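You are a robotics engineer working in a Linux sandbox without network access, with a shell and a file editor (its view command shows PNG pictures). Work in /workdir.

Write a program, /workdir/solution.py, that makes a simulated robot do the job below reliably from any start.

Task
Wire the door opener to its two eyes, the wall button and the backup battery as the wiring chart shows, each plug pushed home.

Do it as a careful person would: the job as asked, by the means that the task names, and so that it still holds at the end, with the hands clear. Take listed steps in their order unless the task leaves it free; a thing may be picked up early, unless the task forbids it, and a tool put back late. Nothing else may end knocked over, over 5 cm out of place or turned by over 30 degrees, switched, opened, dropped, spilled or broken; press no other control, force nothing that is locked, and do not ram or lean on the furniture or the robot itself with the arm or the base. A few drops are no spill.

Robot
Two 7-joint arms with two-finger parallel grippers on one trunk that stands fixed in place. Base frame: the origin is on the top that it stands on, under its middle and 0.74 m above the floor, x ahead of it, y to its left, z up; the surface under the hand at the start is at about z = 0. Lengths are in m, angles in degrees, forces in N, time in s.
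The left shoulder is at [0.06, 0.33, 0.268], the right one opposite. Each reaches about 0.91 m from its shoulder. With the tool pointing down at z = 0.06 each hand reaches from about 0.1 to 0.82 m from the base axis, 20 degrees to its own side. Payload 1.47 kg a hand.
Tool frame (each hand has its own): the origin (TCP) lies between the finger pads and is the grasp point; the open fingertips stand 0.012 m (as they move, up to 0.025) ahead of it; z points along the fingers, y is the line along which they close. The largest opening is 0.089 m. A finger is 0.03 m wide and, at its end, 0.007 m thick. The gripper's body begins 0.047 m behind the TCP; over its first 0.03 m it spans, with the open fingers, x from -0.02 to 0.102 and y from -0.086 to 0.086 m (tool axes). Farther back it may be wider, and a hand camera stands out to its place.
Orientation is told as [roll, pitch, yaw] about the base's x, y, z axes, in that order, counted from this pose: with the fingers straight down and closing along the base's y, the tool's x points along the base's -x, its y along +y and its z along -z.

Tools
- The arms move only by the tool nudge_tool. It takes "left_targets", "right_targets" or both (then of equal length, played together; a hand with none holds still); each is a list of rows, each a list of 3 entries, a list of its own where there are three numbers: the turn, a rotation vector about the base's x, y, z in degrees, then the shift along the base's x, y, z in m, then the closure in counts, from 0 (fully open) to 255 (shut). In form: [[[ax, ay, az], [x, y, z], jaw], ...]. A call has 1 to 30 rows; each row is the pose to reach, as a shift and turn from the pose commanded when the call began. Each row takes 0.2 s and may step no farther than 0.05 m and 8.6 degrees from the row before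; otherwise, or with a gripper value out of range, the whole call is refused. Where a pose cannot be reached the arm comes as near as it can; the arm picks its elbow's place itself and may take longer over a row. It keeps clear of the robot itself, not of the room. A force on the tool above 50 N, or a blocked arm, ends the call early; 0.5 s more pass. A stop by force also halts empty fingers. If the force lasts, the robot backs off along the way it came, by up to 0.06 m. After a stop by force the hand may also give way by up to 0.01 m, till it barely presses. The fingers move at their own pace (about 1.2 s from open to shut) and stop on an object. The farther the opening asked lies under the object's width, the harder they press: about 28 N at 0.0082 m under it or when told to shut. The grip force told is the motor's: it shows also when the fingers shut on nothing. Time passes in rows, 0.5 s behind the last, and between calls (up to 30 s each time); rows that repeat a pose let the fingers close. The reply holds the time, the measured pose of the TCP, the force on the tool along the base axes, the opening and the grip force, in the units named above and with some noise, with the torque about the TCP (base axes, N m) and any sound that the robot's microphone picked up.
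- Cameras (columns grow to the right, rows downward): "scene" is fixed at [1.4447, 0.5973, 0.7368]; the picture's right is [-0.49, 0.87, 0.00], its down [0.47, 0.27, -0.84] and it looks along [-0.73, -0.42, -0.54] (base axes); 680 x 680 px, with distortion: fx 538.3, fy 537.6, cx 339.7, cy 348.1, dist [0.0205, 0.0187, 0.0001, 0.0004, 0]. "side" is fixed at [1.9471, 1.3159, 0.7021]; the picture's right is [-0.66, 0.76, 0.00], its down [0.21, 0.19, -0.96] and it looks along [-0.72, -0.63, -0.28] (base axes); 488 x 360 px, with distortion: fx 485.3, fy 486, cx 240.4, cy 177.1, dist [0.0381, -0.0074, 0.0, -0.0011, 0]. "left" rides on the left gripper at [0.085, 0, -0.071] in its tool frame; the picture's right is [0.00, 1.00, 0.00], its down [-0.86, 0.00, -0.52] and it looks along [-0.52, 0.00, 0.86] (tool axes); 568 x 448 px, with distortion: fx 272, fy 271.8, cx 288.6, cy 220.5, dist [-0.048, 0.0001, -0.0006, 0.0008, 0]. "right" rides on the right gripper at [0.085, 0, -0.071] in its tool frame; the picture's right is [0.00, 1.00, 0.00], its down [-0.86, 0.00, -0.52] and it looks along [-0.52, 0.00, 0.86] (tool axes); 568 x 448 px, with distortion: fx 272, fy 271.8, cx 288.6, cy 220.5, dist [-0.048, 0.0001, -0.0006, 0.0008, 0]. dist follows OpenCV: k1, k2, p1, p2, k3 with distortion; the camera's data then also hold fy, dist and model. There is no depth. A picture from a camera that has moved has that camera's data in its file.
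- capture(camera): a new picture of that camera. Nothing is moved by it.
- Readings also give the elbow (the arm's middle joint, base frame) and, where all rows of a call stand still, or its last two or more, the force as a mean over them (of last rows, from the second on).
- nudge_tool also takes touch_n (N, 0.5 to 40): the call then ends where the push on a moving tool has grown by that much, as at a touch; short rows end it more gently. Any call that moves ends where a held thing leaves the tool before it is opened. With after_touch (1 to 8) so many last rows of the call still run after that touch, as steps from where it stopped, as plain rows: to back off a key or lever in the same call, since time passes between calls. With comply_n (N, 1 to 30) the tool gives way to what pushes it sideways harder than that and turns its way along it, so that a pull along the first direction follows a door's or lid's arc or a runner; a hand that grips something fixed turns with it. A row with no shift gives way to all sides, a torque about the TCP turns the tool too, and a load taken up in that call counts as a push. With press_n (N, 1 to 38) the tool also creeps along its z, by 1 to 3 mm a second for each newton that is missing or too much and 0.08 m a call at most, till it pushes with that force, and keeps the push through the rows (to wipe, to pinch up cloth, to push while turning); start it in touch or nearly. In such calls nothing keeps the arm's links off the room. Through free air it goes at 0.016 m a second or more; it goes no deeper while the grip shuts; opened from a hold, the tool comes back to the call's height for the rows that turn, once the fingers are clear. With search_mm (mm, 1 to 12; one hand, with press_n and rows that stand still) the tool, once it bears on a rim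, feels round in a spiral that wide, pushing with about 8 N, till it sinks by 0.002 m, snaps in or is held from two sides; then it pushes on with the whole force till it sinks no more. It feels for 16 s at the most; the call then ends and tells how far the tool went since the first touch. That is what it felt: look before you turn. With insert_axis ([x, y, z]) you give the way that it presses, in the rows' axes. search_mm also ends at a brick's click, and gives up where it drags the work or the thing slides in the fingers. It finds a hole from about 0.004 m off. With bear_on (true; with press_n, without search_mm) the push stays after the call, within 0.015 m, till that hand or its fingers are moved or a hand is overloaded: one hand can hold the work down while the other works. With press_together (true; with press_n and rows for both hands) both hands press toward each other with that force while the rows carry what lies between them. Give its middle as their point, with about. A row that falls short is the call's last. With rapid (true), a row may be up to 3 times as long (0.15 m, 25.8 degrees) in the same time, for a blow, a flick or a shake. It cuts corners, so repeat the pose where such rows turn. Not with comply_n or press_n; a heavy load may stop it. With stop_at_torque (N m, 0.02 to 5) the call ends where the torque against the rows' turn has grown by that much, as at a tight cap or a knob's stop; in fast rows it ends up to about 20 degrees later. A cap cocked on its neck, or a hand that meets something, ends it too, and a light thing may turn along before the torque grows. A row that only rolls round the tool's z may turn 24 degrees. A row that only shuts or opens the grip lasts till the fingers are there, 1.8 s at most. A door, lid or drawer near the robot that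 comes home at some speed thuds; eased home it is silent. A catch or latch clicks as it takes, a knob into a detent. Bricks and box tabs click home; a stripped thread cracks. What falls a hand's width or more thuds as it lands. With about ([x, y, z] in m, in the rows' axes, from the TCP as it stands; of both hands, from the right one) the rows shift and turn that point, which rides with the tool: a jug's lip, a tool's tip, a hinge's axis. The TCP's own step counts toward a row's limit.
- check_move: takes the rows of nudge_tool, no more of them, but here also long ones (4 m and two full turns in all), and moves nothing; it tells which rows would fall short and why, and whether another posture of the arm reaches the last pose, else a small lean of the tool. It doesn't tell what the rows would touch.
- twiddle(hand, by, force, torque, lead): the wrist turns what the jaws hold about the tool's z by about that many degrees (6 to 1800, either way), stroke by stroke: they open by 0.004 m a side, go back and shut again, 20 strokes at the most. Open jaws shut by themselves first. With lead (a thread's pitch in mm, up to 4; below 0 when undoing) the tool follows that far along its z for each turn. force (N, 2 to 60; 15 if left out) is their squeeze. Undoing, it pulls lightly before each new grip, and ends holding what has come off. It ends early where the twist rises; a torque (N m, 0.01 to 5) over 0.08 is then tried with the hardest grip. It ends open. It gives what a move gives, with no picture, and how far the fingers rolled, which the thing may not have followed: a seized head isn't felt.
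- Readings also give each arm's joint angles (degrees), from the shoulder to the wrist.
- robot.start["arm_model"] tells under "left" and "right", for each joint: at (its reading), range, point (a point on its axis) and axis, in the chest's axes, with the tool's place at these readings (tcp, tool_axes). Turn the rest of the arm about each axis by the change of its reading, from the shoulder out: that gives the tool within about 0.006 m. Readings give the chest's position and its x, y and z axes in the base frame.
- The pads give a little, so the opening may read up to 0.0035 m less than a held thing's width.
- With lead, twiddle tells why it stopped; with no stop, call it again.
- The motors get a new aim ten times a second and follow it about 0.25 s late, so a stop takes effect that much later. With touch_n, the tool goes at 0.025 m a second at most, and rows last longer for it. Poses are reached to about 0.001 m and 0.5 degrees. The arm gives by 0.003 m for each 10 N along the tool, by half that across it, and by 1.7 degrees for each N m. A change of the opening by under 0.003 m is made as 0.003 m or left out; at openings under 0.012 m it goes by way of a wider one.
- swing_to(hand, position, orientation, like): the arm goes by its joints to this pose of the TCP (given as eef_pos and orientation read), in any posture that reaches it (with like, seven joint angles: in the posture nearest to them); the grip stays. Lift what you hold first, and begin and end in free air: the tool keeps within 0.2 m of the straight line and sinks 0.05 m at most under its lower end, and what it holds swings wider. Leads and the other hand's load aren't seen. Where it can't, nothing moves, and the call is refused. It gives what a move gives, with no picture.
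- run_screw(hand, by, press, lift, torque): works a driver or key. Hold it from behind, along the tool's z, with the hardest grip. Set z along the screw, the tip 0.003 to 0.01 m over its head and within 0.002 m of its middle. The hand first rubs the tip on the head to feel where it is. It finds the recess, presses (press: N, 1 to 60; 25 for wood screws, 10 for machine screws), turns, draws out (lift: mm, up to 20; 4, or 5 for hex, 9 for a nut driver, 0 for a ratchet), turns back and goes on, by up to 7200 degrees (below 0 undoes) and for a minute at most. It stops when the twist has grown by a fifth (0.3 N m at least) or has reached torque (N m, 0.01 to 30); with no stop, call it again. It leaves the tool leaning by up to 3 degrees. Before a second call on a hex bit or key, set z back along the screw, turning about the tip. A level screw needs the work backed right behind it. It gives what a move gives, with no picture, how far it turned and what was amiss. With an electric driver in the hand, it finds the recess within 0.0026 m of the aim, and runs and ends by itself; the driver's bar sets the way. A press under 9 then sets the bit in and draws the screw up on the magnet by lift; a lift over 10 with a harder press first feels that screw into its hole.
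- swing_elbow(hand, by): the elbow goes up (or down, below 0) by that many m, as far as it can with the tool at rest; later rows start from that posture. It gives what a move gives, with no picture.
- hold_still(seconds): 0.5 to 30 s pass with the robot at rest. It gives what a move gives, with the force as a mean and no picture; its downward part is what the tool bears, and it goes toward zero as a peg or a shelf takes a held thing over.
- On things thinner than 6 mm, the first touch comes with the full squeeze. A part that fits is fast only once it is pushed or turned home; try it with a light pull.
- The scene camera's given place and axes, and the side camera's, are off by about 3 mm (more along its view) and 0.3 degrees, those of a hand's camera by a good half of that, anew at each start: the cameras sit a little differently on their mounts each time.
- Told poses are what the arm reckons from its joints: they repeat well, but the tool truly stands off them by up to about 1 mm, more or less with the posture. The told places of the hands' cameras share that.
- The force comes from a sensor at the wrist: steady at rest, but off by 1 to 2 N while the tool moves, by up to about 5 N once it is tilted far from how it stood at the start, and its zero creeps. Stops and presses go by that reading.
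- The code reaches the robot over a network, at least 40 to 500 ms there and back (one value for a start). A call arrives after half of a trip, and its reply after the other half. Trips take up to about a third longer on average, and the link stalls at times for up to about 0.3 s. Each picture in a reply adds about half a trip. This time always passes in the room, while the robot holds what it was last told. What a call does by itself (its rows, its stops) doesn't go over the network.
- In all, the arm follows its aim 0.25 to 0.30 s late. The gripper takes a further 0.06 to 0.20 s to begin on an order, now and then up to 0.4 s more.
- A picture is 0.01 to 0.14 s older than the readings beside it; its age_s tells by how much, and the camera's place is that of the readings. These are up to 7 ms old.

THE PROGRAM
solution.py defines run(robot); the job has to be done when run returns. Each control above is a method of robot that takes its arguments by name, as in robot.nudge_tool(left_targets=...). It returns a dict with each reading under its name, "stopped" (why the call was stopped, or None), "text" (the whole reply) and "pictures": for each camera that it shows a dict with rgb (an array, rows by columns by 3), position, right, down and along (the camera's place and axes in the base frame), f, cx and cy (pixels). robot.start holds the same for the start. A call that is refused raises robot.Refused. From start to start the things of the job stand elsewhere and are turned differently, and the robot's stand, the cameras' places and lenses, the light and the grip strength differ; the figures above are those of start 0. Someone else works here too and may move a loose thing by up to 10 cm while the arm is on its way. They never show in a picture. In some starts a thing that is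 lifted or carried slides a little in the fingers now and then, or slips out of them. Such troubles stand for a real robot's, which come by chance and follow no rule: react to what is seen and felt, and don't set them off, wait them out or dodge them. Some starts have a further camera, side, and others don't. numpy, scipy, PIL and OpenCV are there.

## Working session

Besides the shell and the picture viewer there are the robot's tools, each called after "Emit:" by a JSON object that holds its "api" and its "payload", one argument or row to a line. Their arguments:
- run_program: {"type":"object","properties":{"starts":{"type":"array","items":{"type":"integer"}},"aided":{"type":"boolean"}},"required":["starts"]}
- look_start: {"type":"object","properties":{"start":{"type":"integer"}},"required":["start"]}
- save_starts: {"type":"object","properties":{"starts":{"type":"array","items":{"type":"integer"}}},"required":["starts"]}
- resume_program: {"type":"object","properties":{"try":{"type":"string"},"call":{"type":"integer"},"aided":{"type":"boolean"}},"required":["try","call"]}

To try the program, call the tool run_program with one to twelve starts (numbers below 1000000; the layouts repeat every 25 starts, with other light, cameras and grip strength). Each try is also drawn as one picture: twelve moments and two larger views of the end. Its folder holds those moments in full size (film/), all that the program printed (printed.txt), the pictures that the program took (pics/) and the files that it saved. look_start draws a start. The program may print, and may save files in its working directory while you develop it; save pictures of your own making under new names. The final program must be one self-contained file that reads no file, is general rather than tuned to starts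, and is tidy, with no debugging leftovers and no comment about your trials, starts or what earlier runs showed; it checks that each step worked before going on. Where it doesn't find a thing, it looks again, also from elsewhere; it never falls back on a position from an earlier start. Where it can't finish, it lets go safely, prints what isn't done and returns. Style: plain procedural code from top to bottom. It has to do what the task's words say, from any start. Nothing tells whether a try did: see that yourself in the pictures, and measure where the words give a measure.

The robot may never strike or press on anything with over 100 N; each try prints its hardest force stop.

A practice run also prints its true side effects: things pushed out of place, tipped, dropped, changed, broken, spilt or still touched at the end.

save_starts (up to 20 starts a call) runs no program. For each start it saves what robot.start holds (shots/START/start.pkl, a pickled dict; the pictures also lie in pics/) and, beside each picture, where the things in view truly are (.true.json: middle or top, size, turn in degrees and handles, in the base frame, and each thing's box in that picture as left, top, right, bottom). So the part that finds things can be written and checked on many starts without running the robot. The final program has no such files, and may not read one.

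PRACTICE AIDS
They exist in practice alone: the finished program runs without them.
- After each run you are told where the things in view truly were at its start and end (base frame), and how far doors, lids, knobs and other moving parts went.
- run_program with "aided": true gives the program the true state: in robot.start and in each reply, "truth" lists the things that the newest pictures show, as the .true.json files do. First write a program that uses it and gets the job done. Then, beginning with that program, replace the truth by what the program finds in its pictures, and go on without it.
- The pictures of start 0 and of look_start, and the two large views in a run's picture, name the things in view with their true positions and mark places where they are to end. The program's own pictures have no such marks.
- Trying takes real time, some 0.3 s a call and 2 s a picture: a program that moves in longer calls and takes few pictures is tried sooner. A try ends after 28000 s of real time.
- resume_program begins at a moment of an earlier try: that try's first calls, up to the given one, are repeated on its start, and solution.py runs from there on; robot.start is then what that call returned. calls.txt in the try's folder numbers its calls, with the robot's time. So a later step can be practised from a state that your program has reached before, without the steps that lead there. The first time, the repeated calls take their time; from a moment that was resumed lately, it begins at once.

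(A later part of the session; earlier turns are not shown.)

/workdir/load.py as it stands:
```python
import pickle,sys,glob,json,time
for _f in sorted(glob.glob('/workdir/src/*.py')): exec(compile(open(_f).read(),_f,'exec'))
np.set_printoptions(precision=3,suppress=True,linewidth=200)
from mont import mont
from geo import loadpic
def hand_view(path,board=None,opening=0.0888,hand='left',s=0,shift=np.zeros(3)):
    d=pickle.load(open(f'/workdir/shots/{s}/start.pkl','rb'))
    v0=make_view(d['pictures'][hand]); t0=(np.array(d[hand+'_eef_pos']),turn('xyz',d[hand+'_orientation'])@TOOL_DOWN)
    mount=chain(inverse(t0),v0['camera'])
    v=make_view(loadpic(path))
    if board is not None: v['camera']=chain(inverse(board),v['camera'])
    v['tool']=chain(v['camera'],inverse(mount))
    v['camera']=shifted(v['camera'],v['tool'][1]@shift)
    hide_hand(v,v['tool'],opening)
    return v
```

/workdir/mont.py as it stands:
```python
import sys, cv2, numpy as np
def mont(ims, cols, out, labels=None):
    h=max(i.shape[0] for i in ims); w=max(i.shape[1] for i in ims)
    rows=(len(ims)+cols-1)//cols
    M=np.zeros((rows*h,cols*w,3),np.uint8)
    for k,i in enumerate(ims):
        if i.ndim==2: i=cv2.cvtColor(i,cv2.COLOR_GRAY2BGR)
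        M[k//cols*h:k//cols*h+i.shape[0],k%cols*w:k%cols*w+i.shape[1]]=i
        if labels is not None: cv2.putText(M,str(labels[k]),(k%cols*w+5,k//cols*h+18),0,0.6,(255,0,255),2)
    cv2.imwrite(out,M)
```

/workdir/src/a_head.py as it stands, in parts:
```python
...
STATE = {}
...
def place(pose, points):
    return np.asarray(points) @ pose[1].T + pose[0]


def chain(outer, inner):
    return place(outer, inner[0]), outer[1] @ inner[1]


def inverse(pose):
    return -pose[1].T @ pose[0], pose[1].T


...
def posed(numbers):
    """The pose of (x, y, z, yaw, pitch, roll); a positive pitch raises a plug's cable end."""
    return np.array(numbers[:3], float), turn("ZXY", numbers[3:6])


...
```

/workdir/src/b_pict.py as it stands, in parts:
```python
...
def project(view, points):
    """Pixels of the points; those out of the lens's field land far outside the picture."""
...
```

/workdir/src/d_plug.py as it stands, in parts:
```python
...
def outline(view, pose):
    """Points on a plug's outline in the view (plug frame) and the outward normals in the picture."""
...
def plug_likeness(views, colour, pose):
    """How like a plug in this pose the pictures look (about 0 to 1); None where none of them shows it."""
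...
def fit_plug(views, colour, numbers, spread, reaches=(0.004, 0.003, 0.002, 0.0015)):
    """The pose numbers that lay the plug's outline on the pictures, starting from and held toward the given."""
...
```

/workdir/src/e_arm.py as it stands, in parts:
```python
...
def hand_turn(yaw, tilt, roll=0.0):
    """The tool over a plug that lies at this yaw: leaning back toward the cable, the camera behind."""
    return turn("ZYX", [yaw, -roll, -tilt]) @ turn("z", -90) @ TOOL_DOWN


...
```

Emit:
{"api": "run_program", "payload": {
  "starts": [0,13,9,2],
  "aided": true
}}

```text
start 0: the program ran to its end; ended at 38 s after 21 calls; force stops 0; side effects: none; picture: runs/006_start0/film.png
truly, at the start (base frame, m): orange lead middle [0.799, 0.341, 0.003]; orange plug middle [0.916, 0.291, 0.008], turned -144.0 degrees; orange plug middle [0.811, 0.213, 0.008], turned -144.0 degrees; red lead middle [0.557, 0.375, 0.004]; red plug middle [0.631, 0.272, 0.008], turned -175.0 degrees; red plug middle [0.501, 0.262, 0.008], turned -175.0 degrees; yellow lead middle [0.518, 0.336, 0.003]; yellow plug middle [0.568, 0.219, 0.008], turned 173.0 degrees; yellow plug middle [0.439, 0.235, 0.008], turned 173.0 degrees; green lead middle [0.251, 0.36, 0.003]; green plug middle [0.363, 0.3, 0.008], turned -149.0 degrees; green plug middle [0.252, 0.233, 0.008], turned -149.0 degrees
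truly, at the end (base frame, m): orange lead middle [0.799, 0.341, 0.003]; orange plug middle [0.916, 0.291, 0.008], turned -144.0 degrees; orange plug middle [0.811, 0.213, 0.008], turned -144.0 degrees; red lead middle [0.557, 0.375, 0.004]; red plug middle [0.631, 0.272, 0.008], turned -175.0 degrees; red plug middle [0.501, 0.262, 0.008], turned -175.0 degrees; yellow lead middle [0.518, 0.336, 0.003]; yellow plug middle [0.568, 0.219, 0.008], turned 173.0 degrees; yellow plug middle [0.439, 0.235, 0.008], turned 173.0 degrees; green lead middle [0.251, 0.36, 0.003]; green plug middle [0.363, 0.3, 0.008], turned -149.0 degrees; green plug middle [0.252, 0.233, 0.008], turned -149.0 degrees
True
True

start 13: the program ran to its end; ended at 32 s after 21 calls; force stops 0; side effects: none; picture: runs/006_start13/film.png
truly, at the start (base frame, m): orange lead middle [0.683, -0.104, 0.003]; orange plug middle [0.591, -0.192, 0.008], turned 103.0 degrees; orange plug middle [0.562, -0.065, 0.008], turned 103.0 degrees; red lead middle [0.595, -0.032, 0.004]; red plug middle [0.565, -0.154, 0.008], turned 135.0 degrees; red plug middle [0.473, -0.062, 0.008], turned 135.0 degrees; yellow lead middle [0.484, 0.127, 0.003]; yellow plug middle [0.472, 0.001, 0.008], turned 144.0 degrees; yellow plug middle [0.367, 0.078, 0.008], turned 144.0 degrees; green lead middle [0.231, 0.279, 0.003]; green plug middle [0.27, 0.158, 0.008], turned 167.0 degrees; green plug middle [0.143, 0.186, 0.008], turned 167.0 degrees
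truly, at the end (base frame, m): orange lead middle [0.683, -0.104, 0.003]; orange plug middle [0.591, -0.192, 0.008], turned 103.0 degrees; orange plug middle [0.562, -0.065, 0.008], turned 103.0 degrees; red lead middle [0.595, -0.032, 0.004]; red plug middle [0.565, -0.154, 0.008], turned 135.0 degrees; red plug middle [0.473, -0.062, 0.008], turned 135.0 degrees; yellow lead middle [0.484, 0.127, 0.003]; yellow plug middle [0.472, 0.001, 0.008], turned 144.0 degrees; yellow plug middle [0.367, 0.078, 0.008], turned 144.0 degrees; green lead middle [0.231, 0.279, 0.003]; green plug middle [0.27, 0.158, 0.008], turned 167.0 degrees; green plug middle [0.143, 0.186, 0.008], turned 167.0 degrees
True
True

start 9: the program ran to its end; ended at 34 s after 21 calls; force stops 0; side effects: none; picture: runs/006_start9/film.png
truly, at the start (base frame, m): orange lead middle [0.825, 0.358, 0.003]; orange plug middle [0.903, 0.257, 0.008], turned -173.0 degrees; orange plug middle [0.774, 0.241, 0.008], turned -173.0 degrees; red lead middle [0.656, 0.327, 0.003]; red plug middle [0.721, 0.22, 0.008], turned 180.0 degrees; red plug middle [0.591, 0.22, 0.008], turned -180.0 degrees; yellow lead middle [0.476, 0.327, 0.003]; yellow plug middle [0.541, 0.218, 0.008], turned 180.0 degrees; yellow plug middle [0.411, 0.218, 0.008], turned -180.0 degrees; green lead middle [0.255, 0.377, 0.003]; green plug middle [0.354, 0.297, 0.008], turned -160.0 degrees; green plug middle [0.232, 0.252, 0.008], turned -160.0 degrees
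truly, at the end (base frame, m): orange lead middle [0.825, 0.358, 0.003]; orange plug middle [0.903, 0.257, 0.008], turned -173.0 degrees; orange plug middle [0.774, 0.241, 0.008], turned -173.0 degrees; red lead middle [0.656, 0.327, 0.003]; red plug middle [0.721, 0.22, 0.008], turned 180.0 degrees; red plug middle [0.591, 0.22, 0.008], turned -180.0 degrees; yellow lead middle [0.476, 0.327, 0.003]; yellow plug middle [0.541, 0.218, 0.008], turned 180.0 degrees; yellow plug middle [0.411, 0.218, 0.008], turned -180.0 degrees; green lead middle [0.255, 0.377, 0.003]; green plug middle [0.354, 0.297, 0.008], turned -160.0 degrees; green plug middle [0.232, 0.252, 0.008], turned -160.0 degrees
True
True

start 2: the program ran to its end; ended at 36 s after 21 calls; force stops 0; side effects: none; picture: runs/006_start2/film.png
truly, at the start (base frame, m): orange lead middle [0.734, 0.346, 0.004]; orange plug middle [0.791, 0.237, 0.008], turned 175.0 degrees; orange plug middle [0.66, 0.235, 0.008], turned 174.0 degrees; red lead middle [0.656, 0.327, 0.003]; red plug middle [0.721, 0.22, 0.008], turned 180.0 degrees; red plug middle [0.591, 0.22, 0.008], turned -180.0 degrees; yellow lead middle [0.441, 0.378, 0.003]; yellow plug middle [0.541, 0.3, 0.008], turned -159.0 degrees; yellow plug middle [0.42, 0.252, 0.008], turned -159.0 degrees; green lead middle [0.248, 0.33, 0.003]; green plug middle [0.31, 0.219, 0.008], turned 178.0 degrees; green plug middle [0.18, 0.223, 0.008], turned 178.0 degrees
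truly, at the end (base frame, m): orange lead middle [0.734, 0.346, 0.004]; orange plug middle [0.791, 0.237, 0.008], turned 175.0 degrees; orange plug middle [0.66, 0.235, 0.008], turned 174.0 degrees; red lead middle [0.656, 0.327, 0.003]; red plug middle [0.721, 0.22, 0.008], turned 180.0 degrees; red plug middle [0.591, 0.22, 0.008], turned -180.0 degrees; yellow lead middle [0.441, 0.378, 0.003]; yellow plug middle [0.541, 0.3, 0.008], turned -159.0 degrees; yellow plug middle [0.42, 0.252, 0.008], turned -159.0 degrees; green lead middle [0.248, 0.33, 0.003]; green plug middle [0.31, 0.219, 0.008], turned 178.0 degrees; green plug middle [0.18, 0.223, 0.008], turned 178.0 degrees
True
True
```

```bash
cd /workdir; for s in 0 13; do cut -c1-700 runs/006_start$s/log.txt; done; grep -h -e mount -e '# red' -e '# orange' -e '# yellow' -e '# green' runs/006_start9/log.txt runs/006_start2/log.txt; python -c "
from mont import mont; import cv2,glob
fs=[f for s in (0,13,9) for f in sorted(glob.glob(f'runs/006_start{s}/pics/*.png'))[-6:]]
mont([cv2.resize(cv2.imread(f),None,fx=.6,fy=.6,interpolation=cv2.INTER_AREA) for f in fs],6,'v/a.png')"
```

```text
   # board [0.566, 0.152, 0.0] 0.5 0.742
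9.7 swing right [ -8.  10.   0. 110.   0.  70. 132.] [-9.7, -32.6, 0.9, 111.2, 0.6, 101.4, 131.2] | [-257.5, 241.7, 431.0] [89.5, -0.0, -0.0] F [-0.1, 0.1, 0.0] w 0.0888 J [-50, -42, 19, 116, 13, 105, 147]
12.1 swing left [  2.  10.   0. 110.   0.  70.  92.] [-9.9, 6.4, 12.9, 107.6, 9.4, 65.9, 89.5] | [-0.4, 119.8, 243.5] [-0.1, 10.0, -0.0] F [0.4, 0.3, -0.2] w 0.0888 J [-10, 6, 13, 108, 9, 66, 90]
14.6 move 7 {} | [-224.7, 73.3, 172.6] [0.2, 17.9, 0.2] F [0.4, -0.1, -0.2] w 0.0888 J [-3, -34, 12, 158, 30, 57, 81]
   # view 0 left
17.4 move 6 {} | [0.8, 73.0, 172.5] [-0.1, 18.0, -0.4] F [0.3, 0.3, -0.1] w 0.0888 J [-7, 12, 12, 114, 19, 55, 85]
   # view 1 left
20.3 move 6 {} | [207.7, 76.6, 168.3] [0.1, 20.0, 7.7] F [0.3, 0.1, 0.2] w 0.0888 J [-3, 50, 10, 58, 14, 64, 87]
   # view 2 left
   # mount [1.1773, 1.081, -0.8119] board [565.3744, 155.3906, 0.0] -0.073 [0.8355000019073486, 0.9453999996185303, 0.7512999773025513, 0.8816999793052673, 0.9093000292778015, 0.9150999784469604, 0.8794999718666077, 0.8330000042915344, 0.880299985408783, 0.8963000178337097, 0.832099974155426]
23.3 move 4 {} | [170.8, 130.0, 281.1] [0.2, -6.8, 10.1] F [0.3, 0.1, 0.2] w 0.0888 J [8, 36, -3, 62, -6, 74, 98]
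   # view 3 left
26.0 move 5 {} | [-0.5, 123.5, 285.1] [-0.2, -8.1, 0.2] F [0.2, -0.2, 0.1] w 0.0888 J [12, 6, -2, 100, -8, 75, 101]
   # view 4 left
28.8 move 6 {} | [-219.5, 124.0, 283.8] [-0.2, -8.2, 0.2] F [0.2, 0.0, 0.0] w 0.0888 J [12, -36, 3, 140, -6, 78, 106]
   # view 5 left
   # red [-0.0644, 0.0918, 0.0075, 5.9206, 0.0001, -0.0] [0.0658, 0.1024, 0.0075, 5.3243, 0.0001, 0.0]
   # orange [0.3576, 0.1269, 0.0075, 36.9257, 0.0, -0.0] [0.2537, 0.0489, 0.0075, 37.2639, 0.0, -0.0]
   # yellow [-0.1292, 0.0657, 0.0075, -5.9995, -0.0, 0.0] [-0.0004, 0.051, 0.0075, 351.5287, 0.0001, 0.0001]
   # green [-0.1968, 0.1331, 0.0075, 31.2485, 0.0001, -0.0] [-0.3087, 0.0655, 0.0075, 30.4555, 0.0, 0.0]
   # [('orange lead', [0.233, 0.186, 0.003]), ('orange plug', [0.35, 0.136, 0.008]), ('orange plug', [0.246, 0.058, 0.008]), ('red lead', [-0.009, 0.22, 0.004]), ('red plug', [0.065, 0.117, 0.008]), ('red plug', [-0.065, 0.107, 0.008]), ('yellow lead', [-0.048, 0.181, 0.003]), ('yellow plug', [0.003, 0.064, 0.008]), ('yellow plug', [-0.126, 0.079, 0.008]), ('green lead', [-0.315, 0.204, 0.003]), ('green plug', [-0.203, 0.144, 0.008]), ('green plug', [-0.313, 0.077, 0.008])]
   # 0.1497 {'stopped': None, 'text': 'left hand would fall short: row 1 (row 1: the arm is stretched; short by 0.148 m and 6.0 degrees; no clear posture reaches the last pose from here)', 'left hand would fall short': 'row 1 (row 1: the arm is stretched; short by 0.148 m and 6.0 degrees; no clear posture reaches the last pose from here)', 'truth': [{'name': 'orange lead', 'centre': [0.799, 0.341, 0.003], 'corners': [[0.797, 0.234, 0.007], [0.901, 0.311, 0.007], [0.822, 0.406, 0.002], [0.731, 0.343, 0.002]], 'top_z': 0.007}, {'name': 'orange plug', 'centre': [0.916, 0.291, 0.008], 'size': [0.015, 0.015, 0.054],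 'yaw': -144.0, 'tilt': 90, 'foot_top_z': [0.0, 0.015]}, {'name': 'orange plug', '
   # 0.0793 {'stopped': None, 'text': 'left hand would fall short: row 1 (row 1: joint 2, 4 at its end (1 is at the shoulder); short by 0.062 m and 6.0 degrees; no clear posture reaches the last pose from here; it does with the tool turned by [15.0, 0.0, 0.0] degrees about the base axes)', 'left hand would fall short': 'row 1 (row 1: joint 2, 4 at its end (1 is at the shoulder); short by 0.062 m and 6.0 degrees; no clear posture reaches the last pose from here; it does with the tool turned by [15.0, 0.0, 0.0] degrees about the base axes)', 'truth': [{'name': 'orange lead', 'centre': [0.799, 0.341, 0.003], 'corners': [[0.797, 0.234, 0.007], [0.901, 0.311, 0.007], [0.822, 0.406, 0.002], [0.731
   # -0.0136 {'stopped': None, 'text': 'every row is in reach', 'every row is in reach': '', 'truth': [{'name': 'orange lead', 'centre': [0.799, 0.341, 0.003], 'corners': [[0.797, 0.234, 0.007], [0.901, 0.311, 0.007], [0.822, 0.406, 0.002], [0.731, 0.343, 0.002]], 'top_z': 0.007}, {'name': 'orange plug', 'centre': [0.916, 0.291, 0.008], 'size': [0.015, 0.015, 0.054], 'yaw': -144.0, 'tilt': 90, 'foot_top_z': [0.0, 0.015]}, {'name': 'orange plug', 'centre': [0.811, 0.213, 0.008], 'size': [0.015, 0.015, 0.054], 'yaw': -144.0, 'tilt': 90, 'foot_top_z': [0.0, 0.015]}, {'name': 'red lead', 'centre': [0.557, 0.375, 0.004], 'corners': [[0.499, 0.285, 0.007], [0.629, 0.295, 0.007], [0.611, 0.418, 0.0
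   # -0.2458 {'stopped': None, 'text': 'every row is in reach', 'every row is in reach': '', 'truth': [{'name': 'orange lead', 'centre': [0.799, 0.341, 0.003], 'corners': [[0.797, 0.234, 0.007], [0.901, 0.311, 0.007], [0.822, 0.406, 0.002], [0.731, 0.343, 0.002]], 'top_z': 0.007}, {'name': 'orange plug', 'centre': [0.916, 0.291, 0.008], 'size': [0.015, 0.015, 0.054], 'yaw': -144.0, 'tilt': 90, 'foot_top_z': [0.0, 0.015]}, {'name': 'orange plug', 'centre': [0.811, 0.213, 0.008], 'size': [0.015, 0.015, 0.054], 'yaw': -144.0, 'tilt': 90, 'foot_top_z': [0.0, 0.015]}, {'name': 'red lead', 'centre': [0.557, 0.375, 0.004], 'corners': [[0.499, 0.285, 0.007], [0.629, 0.295, 0.007], [0.611, 0.418, 0.0
35.5 move 15 {} | [196.2, 100.3, 201.2] [0.1, 18.9, -0.3] F [0.5, -0.1, 0.8] w 0.0888 J [0, 67, 0, 19, 19, 94, 91]
   # {'stopped': None, 'text': "time: 35.5\nleft_eef_pos: [0.7617, 0.2554, 0.2012]\nleft_orientation: [-0.3, -18.9, -89.9]\nleft_contact_force: [0.5, -0.1, 0.8]\nleft_ft_torque: [0.04, 0.05, -0.03]\nleft_gripper_width: 0.0888\nleft_gripper_force: 0.0\nleft_joint angles: [-0.5, 66.9, -0.5, 19.3, 19.3, 94.0, 90.7]\nleft_elbow: [0.3503, 0.333, 0.3349]\nleft hand out of reach, approached as far as the arm can: row 11 (row 11: the arm is stretched; short by 0.005 m and 0.0 degrees)\nright_eef_pos: [0.3397, -0.3697, 0.4399]\nright_orientation: [0.1, -0.1, 40.0]\nright_contact_force: [-0.1, 0.1, -0.1]\nright_ft_torque: [-0.02, 0.0, 0.0]\nright_gripper_width: 0.0888\nright_gripper_force: 0.0\nright_
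36.6 move 1 {} | [196.1, 100.3, 200.9] [0.1, 18.8, -0.3] F [0.4, -0.2, 0.0] w 0.0888 J [0, 67, 0, 20, 19, 94, 91]
38.0 move 1 {} | [176.4, 100.7, 200.7] [0.0, 18.8, -0.4] F [0.3, 0.2, 0.0] w 0.0888 J [-2, 49, 3, 51, 17, 81, 88]
   # board [0.408, -0.088, 0.0] -44.0 0.6569
9.8 swing left [ -8.  10.   0. 110.   0.  70. 132.] [-10.6, -32.7, 1.4, 111.2, 0.9, 101.4, 130.9] | [0.1, -54.8, 361.7] [134.0, -0.0, 0.1] F [-0.1, 0.1, 0.0] w 0.0888 J [57, -22, -18, 115, -7, 86, -140]
13.2 swing right [ 38.  10.   0. 110.   0.  70.  -8.] [39.4, 22.3, -2.1, 83.6, -0.4, 84.1, -8.3] | [-0.2, 120.4, 243.7] [-0.2, 10.0, -0.3] F [0.2, -0.1, 0.0] w 0.0888 J [39, 22, -2, 84, 0, 84, -8]
15.2 move 7 {} | [-224.7, 73.0, 172.5] [0.0, 18.1, 0.4] F [0.3, -0.3, -0.1] w 0.0888 J [54, 25, 7, 92, 1, 81, 15]
   # view 0 right
17.2 move 6 {} | [-0.3, 72.0, 172.0] [0.3, 18.0, -0.0] F [-0.0, -0.1, -0.1] w 0.0888 J [38, 22, 0, 96, -2, 80, -8]
   # view 1 right
19.1 move 6 {} | [225.1, 73.2, 173.1] [-0.2, 17.9, -0.3] F [-0.1, -0.2, 0.1] w 0.0888 J [22, 38, -6, 71, -5, 87, -29]
   # view 2 right
   # mount [-3.2741, -1.7798, 3.0617] board [410.4164, -88.9526, 0.0] -44.9549 [0.8727999925613403, 0.95169997215271, 0.8669999837875366, 0.9017999768257141, 0.9391000270843506, 0.9225000143051147, 0.9074000120162964, 0.89410001039505, 0.907800018787384, 0.8567000031471252]
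21.2 move 4 {} | [219.7, 124.3, 284.0] [-0.1, -7.7, 0.1] F [-0.1, -0.1, -0.3] w 0.0888 J [17, 23, -3, 79, 5, 71, -32]
   # view 3 right
23.2 move 6 {} | [0.3, 123.1, 284.9] [-0.0, -8.1, 0.5] F [0.4, -0.2, -0.1] w 0.0888 J [32, 7, 5, 101, 0, 64, -8]
   # view 4 right
25.2 move 6 {} | [-219.7, 125.1, 285.8] [0.0, -8.4, -0.4] F [0.4, -0.1, 0.1] w 0.0888 J [46, 10, 16, 98, -5, 64, 18]
   # view 5 right
   # red [0.0244, 0.0495, 0.0075, 0.5911, 0.0001, 0.0] [0.1548, 0.0498, 0.0075, 0.5065, -0.0001, 0.0]
   # orange [0.0825, 0.1145, 0.0075, 328.8966, 0.0, -0.0] [0.1934, 0.0457, 0.0075, 328.4811, 0.0, 0.0001]
   # yellow [-0.0188, 0.096, 0.0075, 9.6711, 0.0001, -0.0] [-0.1479, 0.0757, 0.0075, 8.7446, 0.0001, 0.0]
   # green [-0.2689, 0.066, 0.0075, 31.513, 0.0001, 0.0] [-0.3797, -0.004, 0.0075, 30.9507, 0.0001, 0.0]
   # [('orange lead', [0.204, 0.182, 0.003]), ('orange plug', [0.201, 0.055, 0.008]), ('orange plug', [0.09, 0.124, 0.008]), ('red lead', [0.09, 0.171, 0.004]), ('red plug', [0.155, 0.063, 0.008]), ('red plug', [0.025, 0.063, 0.008]), ('yellow lead', [-0.101, 0.205, 0.003]), ('yellow plug', [-0.02, 0.107, 0.008]), ('yellow plug', [-0.149, 0.087, 0.008]), ('green lead', [-0.387, 0.134, 0.003]), ('green plug', [-0.274, 0.076, 0.008]), ('green plug', [-0.384, 0.006, 0.008])]
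   # 0.0326 {'stopped': None, 'text': 'right hand would fall short: row 1 (row 1: the arm is stretched; short by 0.022 m and 1.0 degrees; no clear posture reaches the last pose from here; it does with the tool turned by [0.0, -15.0, 3.0] degrees about the base axes)', 'right hand would fall short': 'row 1 (row 1: the arm is stretched; short by 0.022 m and 1.0 degrees; no clear posture reaches the last pose from here; it does with the tool turned by [0.0, -15.0, 3.0] degrees about the base axes)', 'truth': [{'name': 'orange lead', 'centre': [0.683, -0.104, 0.003], 'corners': [[0.586, -0.06, 0.007], [0.616, -0.186, 0.007], [0.735, -0.15, 0.002], [0.716, -0.045, 0.002]], 'top_z': 0.007}, {'name
   # -0.0319 {'stopped': None, 'text': 'every row is in reach', 'every row is in reach': '', 'truth': [{'name': 'orange lead', 'centre': [0.683, -0.104, 0.003], 'corners': [[0.586, -0.06, 0.007], [0.616, -0.186, 0.007], [0.735, -0.15, 0.002], [0.716, -0.045, 0.002]], 'top_z': 0.007}, {'name': 'orange plug', 'centre': [0.591, -0.192, 0.008], 'size': [0.015, 0.015, 0.054], 'yaw': 103.0, 'tilt': 90, 'foot_top_z': [0.0, 0.015]}, {'name': 'orange plug', 'centre': [0.562, -0.065, 0.008], 'size': [0.015, 0.015, 0.054], 'yaw': 103.0, 'tilt': 90, 'foot_top_z': [0.0, 0.015]}, {'name': 'red lead', 'centre': [0.595, -0.032, 0.004], 'corners': [[0.489, -0.046, 0.007], [0.581, -0.138, 0.007], [0.662, -0.0
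   # -0.1684 {'stopped': None, 'text': 'every row is in reach', 'every row is in reach': '', 'truth': [{'name': 'orange lead', 'centre': [0.683, -0.104, 0.003], 'corners': [[0.586, -0.06, 0.007], [0.616, -0.186, 0.007], [0.735, -0.15, 0.002], [0.716, -0.045, 0.002]], 'top_z': 0.007}, {'name': 'orange plug', 'centre': [0.591, -0.192, 0.008], 'size': [0.015, 0.015, 0.054], 'yaw': 103.0, 'tilt': 90, 'foot_top_z': [0.0, 0.015]}, {'name': 'orange plug', 'centre': [0.562, -0.065, 0.008], 'size': [0.015, 0.015, 0.054], 'yaw': 103.0, 'tilt': 90, 'foot_top_z': [0.0, 0.015]}, {'name': 'red lead', 'centre': [0.595, -0.032, 0.004], 'corners': [[0.489, -0.046, 0.007], [0.581, -0.138, 0.007], [0.662, -0.0
   # -0.2265 {'stopped': None, 'text': 'every row is in reach', 'every row is in reach': '', 'truth': [{'name': 'orange lead', 'centre': [0.683, -0.104, 0.003], 'corners': [[0.586, -0.06, 0.007], [0.616, -0.186, 0.007], [0.735, -0.15, 0.002], [0.716, -0.045, 0.002]], 'top_z': 0.007}, {'name': 'orange plug', 'centre': [0.591, -0.192, 0.008], 'size': [0.015, 0.015, 0.054], 'yaw': 103.0, 'tilt': 90, 'foot_top_z': [0.0, 0.015]}, {'name': 'orange plug', 'centre': [0.562, -0.065, 0.008], 'size': [0.015, 0.015, 0.054], 'yaw': 103.0, 'tilt': 90, 'foot_top_z': [0.0, 0.015]}, {'name': 'red lead', 'centre': [0.595, -0.032, 0.004], 'corners': [[0.489, -0.046, 0.007], [0.581, -0.138, 0.007], [0.662, -0.0
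30.4 move 15 {} | [275.7, 98.7, 198.6] [0.2, 19.2, -0.1] F [-0.1, -0.1, 0.1] w 0.0888 J [16, 63, -4, 24, -6, 110, -33]
   # {'stopped': None, 'text': "time: 30.4\nleft_eef_pos: [0.3396, 0.3697, 0.44]\nleft_orientation: [-0.1, -0.1, -40.0]\nleft_contact_force: [0.2, -0.5, -0.2]\nleft_ft_torque: [0.07, 0.04, -0.01]\nleft_gripper_width: 0.0888\nleft_gripper_force: 0.0\nleft_joint angles: [-10.6, -32.7, 1.4, 111.3, 0.9, 101.4, 130.8]\nleft_elbow: [-0.052, 0.308, 0.543]\nright_eef_pos: [0.6752, -0.2139, 0.1986]\nright_orientation: [-0.1, -19.2, -134.7]\nright_contact_force: [-0.2, 0.0, 0.1]\nright_ft_torque: [0.0, -0.03, 0.01]\nright_gripper_width: 0.0888\nright_gripper_force: 0.2\nright_joint angles: [15.8, 62.7, -4.4, 24.0, -6.4, 109.7, -33.4]\nright_elbow: [0.3351, -0.257, 0.3559]\nright hand out of reach, app
31.2 move 1 {} | [275.2, 98.8, 199.1] [0.2, 19.2, -0.1] F [-0.1, -0.2, 0.1] w 0.0888 J [16, 63, -4, 24, -6, 110, -33]
32.0 move 1 {} | [256.7, 98.0, 198.7] [0.2, 19.3, -0.0] F [0.4, -0.4, -0.2] w 0.0888 J [19, 53, -8, 42, -4, 102, -32]
   # mount [0.9845, -0.649, -1.7912] board [564.8004, 156.1566, 0.0] -0.0348 [0.8395000100135803, 0.9519000053405762, 0.8917999863624573, 0.9294000267982483, 0.9243999719619751, 0.9294999837875366, 0.888700008392334, 0.883400022983551, 0.9063000082969666, 0.9078999757766724, 0.8125]
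   # red [0.0245, 0.0497, 0.0075, 0.0078, 0.0001, 0.0001] [0.1551, 0.0498, 0.0075, 0.5502, 0.0001, -0.0]
   # orange [0.339, 0.0901, 0.0075, 8.1005, 0.0, 0.0] [0.21, 0.0735, 0.0075, 8.0552, 0.0, 0.0001]
   # yellow [-0.0246, 0.0493, 0.0075, 2.6298, 0.0001, -0.0001] [-0.1555, 0.0488, 0.0075, 0.9987, 0.0, 0.0]
   # green [-0.2074, 0.1298, 0.0075, 20.5184, 0.0, -0.0] [-0.3301, 0.0845, 0.0075, 19.6534, -0.0, 0.0]
   # mount [2.6094, -0.0135, 0.1403] board [564.9995, 156.2262, 0.0] 0.1944 [0.8287000060081482, 0.9394999742507935, 0.8888000249862671, 0.9014000296592712, 0.9160000085830688, 0.9193000197410583, 0.8522999882698059, 0.8156999945640564, 0.8737999796867371, 0.8842999935150146, 0.7631999850273132]
   # red [0.0249, 0.0487, 0.0075, 0.0805, -0.0, 0.0] [0.1557, 0.0483, 0.0075, 1.12, -0.0001, -0.0]
   # orange [0.0932, 0.0667, 0.0075, -4.4537, -0.0, -0.0] [0.225, 0.0673, 0.0075, -4.243, 0.0, 0.0]
   # yellow [-0.1419, 0.0848, 0.0075, 20.0377, 0.0, 0.0001] [-0.0201, 0.1318, 0.0075, 20.4202, -0.0, -0.0]
   # green [-0.2568, 0.0515, 0.0075, -2.4402, -0.0, 0.0] [-0.3872, 0.0557, 0.0075, -3.2639, -0.0, 0.0]
```

View /workdir/v/a.png

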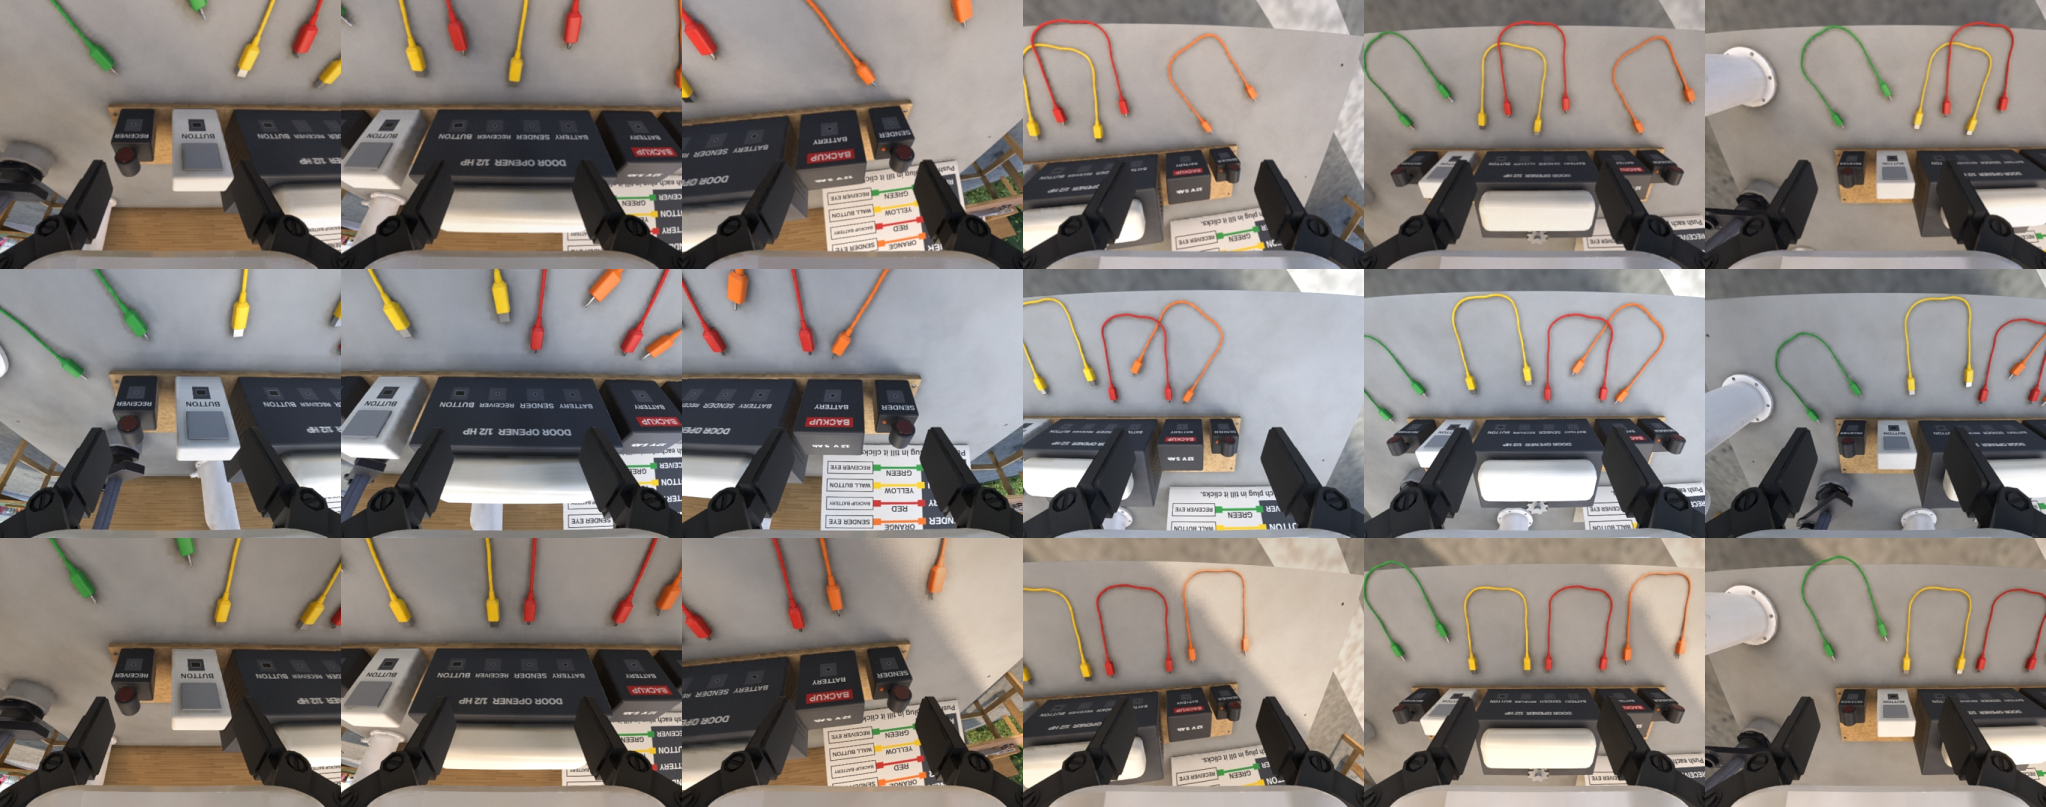

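```bash
cd /workdir; grep -v '^aim' runs/005_start0/printed.txt | cut -c1-230 | head -70; cat > t13.py <<'EOF'
exec(open('load.py').read())
STATE['home']=[]
sh=np.array([1.18,1.08,-0.8])*1e-3
ims=[]
for c,fs in (('yellow',(13,15,20,24,41)),('green',(56,58,63,66,83))):
  for f in fs:
    v=hand_view(f'runs/004_start0/pics/{f:03d}_left.png',None,0.015,shift=sh)
    nominal=(np.array([0,0.024,0.0225]),hand_turn(0,17))
    v['camera']=chain(nominal,chain(inverse(v['tool']),v['camera'])); v['open'][:]=1
    n=fit_plug([v],c,np.zeros(6),(0.0005,0.004,0.004,0.5,8,0.5))
    n2=fit_plug([v],c,np.zeros(6),(0.0005,0.004,1e-5,0.5,8,0.5))
    print(c,f,n[:3]*1e3,n[3:],n2[:3]*1e3,n2[3:],plug_likeness([v],c,posed(n)))
    im=cv2.resize(v['rgb'][220:320,250:325,::-1],None,fx=5,fy=5,interpolation=cv2.INTER_CUBIC)
    pts,_=outline(v,posed(n))
    for q in project(v,place(posed(n),pts)): cv2.circle(im,tuple(((q-[250,220]+.5)*5-.5).round().astype(int).tolist()),1,(255,0,0),-1)
    ims.append(im)
mont(ims,5,'v/a.png')
EOF
python t13.py
```

```text
 0.0  [0.3064, 0.3914, 0.431] [0.0, 0.0, 0.0] [0.0, 0.0, 0.0] 0.0888
swing 2.4  [0.3065, 0.3913, 0.431] [0.0, 0.0, 0.0] [-0.1, 0.0, 0.1] 0.0888
swing 4.9  [0.4499, 0.2796, 0.1493] [-0.2, -15.0, -90.1] [0.4, 0.0, 0.0] 0.0888
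move 11.2 stopped in row 6 (left hand): the force on the tool changed  [0.4407, 0.2456, 0.0283] [-0.1, -17.0, -96.7] [0.2, -0.1, 0.4] 0.0317
    -> [ 0.3 -1.5 -0.6] [-0.2, -0.1, 0.0] stopped in row 5 (le False
    -> [ 1.   0.2 -0.3] [0.7, 0.4, -0.1] stopped in row 5 (le False
    -> [ 1.9  0.6 -0.2] [0.4, 0.6, -0.3] stopped in row 5 (le False
    -> [2.4 0.3 0.4] [0.2, 0.6, -0.3] stopped in row 5 (le False
    -> [-1.2 -1.4  0.4] [1.8, -0.1, 0.0] stopped in row 5 (le False
    -> [-0.1 -7.6  0.7] [-1.5, -0.9, -2.2] stopped in row 7 (le False
    -> [-0.5 -6.2  1.1] [0.0, 0.5, -0.6] stopped in row 7 (le False
    -> [ 0.1 -0.9 -1.2] [0.3, -0.1, -0.1] stopped in row 6 (le False
    -> [-0.1  0.3 -3.1] [0.7, 0.4, -0.1] stopped in row 5 (le False
    -> [3.6 0.2 1.8] [0.1, 0.8, -0.1] stopped in row 5 (le False
search 91.7 stopped in row 3 (left hand): it sank and bears again, or is [0.3776, 0.1812, 0.0742] [0.0, -14.6, -89.7] [2.3, 0.6, -2.0] 0.0152
      ['the left tool went since the first touch: [-0.0039, -0.0102, -0.0006]'] ['left_mean force', 'right_mean force', "left joints allow a turn about the tool's z of", 'the left tool went since the first touch', 'stopped in row 
    -> [-0.4 -9.8  1.5]
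press 95.2  [0.3772, 0.1765, 0.0737] [-0.2, -13.5, -88.8] [-0.1, 29.8, 1.8] 0.0152
      ['heard: snap'] ['left_mean force', 'right_mean force', "left joints allow a turn about the tool's z of", 'heard']
hold 96.5  [0.3773, 0.1765, 0.0736] [-0.2, -13.5, -88.8] [0.0, 29.9, 1.6] 0.0152
pull 98.0  [0.3773, 0.1765, 0.0736] [-0.2, -13.5, -88.8] [0.0, 29.7, 1.6] 0.0152
pull 99.6  [0.3773, 0.1765, 0.0736] [-0.2, -13.6, -88.9] [-0.6, 26.9, 1.7] 0.0152
pull 101.1  [0.3773, 0.1765, 0.0736] [-0.2, -13.6, -88.9] [0.4, 24.8, 0.9] 0.0152
[('y', [0.378, 0.168, 0.051], -179.0, 88)]
open 103.6  [0.3774, 0.1766, 0.0735] [-0.2, -13.7, -89.0] [0.7, -0.1, 0.3] 0.0281
up 105.1  [0.3771, 0.1768, 0.1542] [0.3, -14.6, -89.6] [0.0, 0.0, 0.1] 0.0281
move 113.0 stopped in row 7 (left hand): the force on the tool changed  [0.6309, 0.2808, 0.0282] [0.1, -16.7, -85.3] [0.2, -0.2, 0.2] 0.0314
    -> [ 0.3 -2.2 -0.3] [0.3, 0.6, 0.0] stopped in row 7 (le False
    -> [ 0.5 -2.3 -0.3] [0.2, 0.4, 0.3] stopped in row 7 (le False
    -> [ 2.5 -0.7  0.2] [0.3, 0.3, 0.2] stopped in row 6 (le False
    -> [ 2.4 -0.9 -0.1] [-0.2, 0.2, 0.0] stopped in row 7 (le False
    -> [-0.4 -4.6  0.3] [0.2, 5.6, 0.2]  False
    -> [-0.7 -4.3  0.1] [-0.4, -1.6, -0.2] stopped in row 7 (le False
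    -> [ 0.4 -1.5  1.5] [-0.1, -0.9, -1.3] stopped in row 6 (le False
    -> [ 0.2 -1.5 -1.6] [-0.1, 0.6, 0.5] stopped in row 6 (le False
    -> [ 0.2 -1.2 -1.9] [0.0, 0.3, 0.7] stopped in row 7 (le False
    -> [ 3.6 -0.5  2. ] [0.7, 0.7, 0.3] stopped in row 7 (le False
search 197.4 stopped in row 3 (left hand): it sank and bears again, or is [0.7541, 0.1772, 0.0741] [-1.6, -13.9, -89.6] [0.3, 1.2, 0.3] 0.0149
      ['the left tool went since the first touch: [-0.0035, -0.0104, -0.0005]', 'heard: snap'] ['left_mean force', 'right_mean force', "left joints allow a turn about the tool's z of", 'the left tool went since the first touch', '
    -> [  0.1 -10.8   1.2]
press 200.9  [0.7547, 0.1762, 0.0745] [-2.3, -11.9, -89.0] [-11.8, 29.5, 5.7] 0.0152
hold 202.3  [0.7546, 0.1761, 0.0745] [-2.4, -11.9, -89.0] [-11.9, 29.6, 5.8] 0.0152
pull 204.0  [0.7546, 0.1761, 0.0745] [-2.3, -11.9, -89.0] [-10.1, 28.4, 5.1] 0.0152
pull 205.6  [0.7546, 0.1761, 0.0744] [-2.3, -12.0, -89.0] [-10.7, 28.6, 5.5] 0.0152
pull 207.1  [0.7546, 0.1761, 0.0744] [-2.3, -12.0, -89.0] [-10.8, 27.3, 5.5] 0.0152
[('r', [0.754, 0.17, 0.051], -180.0, 87), ('y', [0.378, 0.168, 0.05], -179.0, 89)]
open 210.0  [0.7541, 0.177, 0.0745] [-2.3, -12.1, -89.0] [0.2, -0.3, 0.2] 0.0281
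up 211.5  [0.7547, 0.1632, 0.1523] [-2.0, -13.3, -89.6] [0.2, 0.4, -0.4] 0.0281
move 220.2 stopped in row 6 (left hand): the force on the tool changed  [0.3572, 0.3097, 0.0281] [-0.1, -16.8, -58.8] [0.0, 0.0, 1.5] 0.0307
    -> [-0.1 -7.2  0. ] [-1.2, 4.8, 1.3]  False
    -> [ 1.5  0.9 -0.6] [0.2, 0.8, 0.0] stopped in row 6 (le False
    -> [1.8 0.6 0.4] [0.6, 0.6, 0.4] stopped in row 5 (le False
    -> [ 2.6  0.8 -0.1] [0.7, 0.8, 0.6] stopped in row 6 (le False
    -> [-0.4 -7.1 -0.1] [2.0, 4.1, -1.4]  False
    -> [-0.6 -7.4  0.4] [-1.2, 4.6, -0.3]  False
    -> [-0.5 -7.3  1. ] [-1.3, 4.4, -0.7]  False
    -> [ 0.3  0.6 -1.8] [0.6, 0.4, 0.0] stopped in row 6 (le False
    -> [ 0.3  0.5 -2.8] [0.8, 0.4, 0.4] stopped in row 5 (le False
    -> [3.1 0.5 1.4] [0.4, 0.5, 0.3] stopped in row 6 (le False
search 303.1 stopped in row 3 (left hand): it sank and bears again, or is [0.5384, 0.1779, 0.0735] [-0.3, -14.5, -89.4] [0.6, 0.5, 0.2] 0.0152
      ['the left tool went since the first touch: [-0.004, -0.0149, -0.0003]', 'heard: snap'] ['left_mean force', 'right_mean force', "left joints allow a turn about the tool's z of", 'the left tool went since the first touch', 'h
    -> [ -0.6 -14.1   0.9]
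press 306.5  [0.539, 0.1757, 0.0728] [-0.9, -15.6, -88.8] [-6.4, 28.0, 4.4] 0.0152
hold 307.9  [0.539, 0.1757, 0.0728] [-0.9, -15.5, -88.8] [-6.8, 30.3, 4.1] 0.0152
pull 309.4  [0.5385, 0.1757, 0.0728] [0.0, -15.6, -89.1] [-5.2, 26.3, 4.0] 0.0152
pull 311.0  [0.5387, 0.1757, 0.0728] [-0.3, -15.6, -89.0] [-7.2, 27.9, 3.2] 0.0152
pull 312.5  [0.5385, 0.1757, 0.0727] [0.1, -15.6, -89.2] [-7.7, 27.7, 3.1] 0.0152
[('r', [0.754, 0.17, 0.051], -180.0, 87), ('y', [0.378, 0.168, 0.05], 179.0, 90), ('g', [0.539, 0.167, 0.05], -180.0, 90)]
open 315.0  [0.5382, 0.1758, 0.0726] [0.2, -15.6, -89.3] [0.6, -0.2, 0.1] 0.0281
up 316.5  [0.5385, 0.1748, 0.1502] [-0.2, -13.8, -89.2] [1.4, 8.4, -5.1] 0.0277
yellow 13 [-0.019  3.827  0.823] [-0.07   3.517  0.122] [-0.057  2.181  0.   ] [-0.033  2.856  0.153] 1.0
yellow 15 [-0.316 -0.129 -0.112] [-0.217 -1.214 -0.106] [-0.317  0.22  -0.   ] [-0.201 -0.718 -0.069] 1.0
yellow 20 [-0.271  3.098  0.723] [0.19  2.257 0.048] [-0.289  1.48   0.   ] [0.129 1.196 0.018] 1.0
yellow 24 [-0.133  2.563  1.149] [ 0.131 -1.266 -0.02 ] [-0.215  0.277  0.   ] [ 0.078 -2.004  0.005] 0.9858997
yellow 41 [-0.258  2.33   1.018] [-0.008 -0.292  0.077] [-0.262  0.257  0.   ] [ 0.022 -0.931 -0.002] 0.9807237
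green 56 [-0.081  0.145 -0.776] [ 0.101 -0.084  0.07 ] [-0.06   1.651 -0.   ] [0.098 0.715 0.049] 1.0
green 58 [ 0.02   0.588 -0.905] [0.223 3.655 0.106] [ 0.078  2.331 -0.   ] [0.267 4.444 0.125] 1.0
green 63 [-0.222 -0.913 -0.121] [ 0.083 -1.828 -0.151] [-0.236 -0.641 -0.   ] [ 0.099 -1.376 -0.148] 0.99997
green 66 [-0.187 -1.33  -0.054] [ 0.247 -2.715 -0.064] [-0.183 -1.217 -0.   ] [ 0.248 -2.63  -0.066] 0.99841225
green 83 [-0.182 -0.688  0.474] [ 0.27  -7.957  0.065] [-0.21  -1.551  0.   ] [ 0.229 -8.171  0.061] 0.98920065
```

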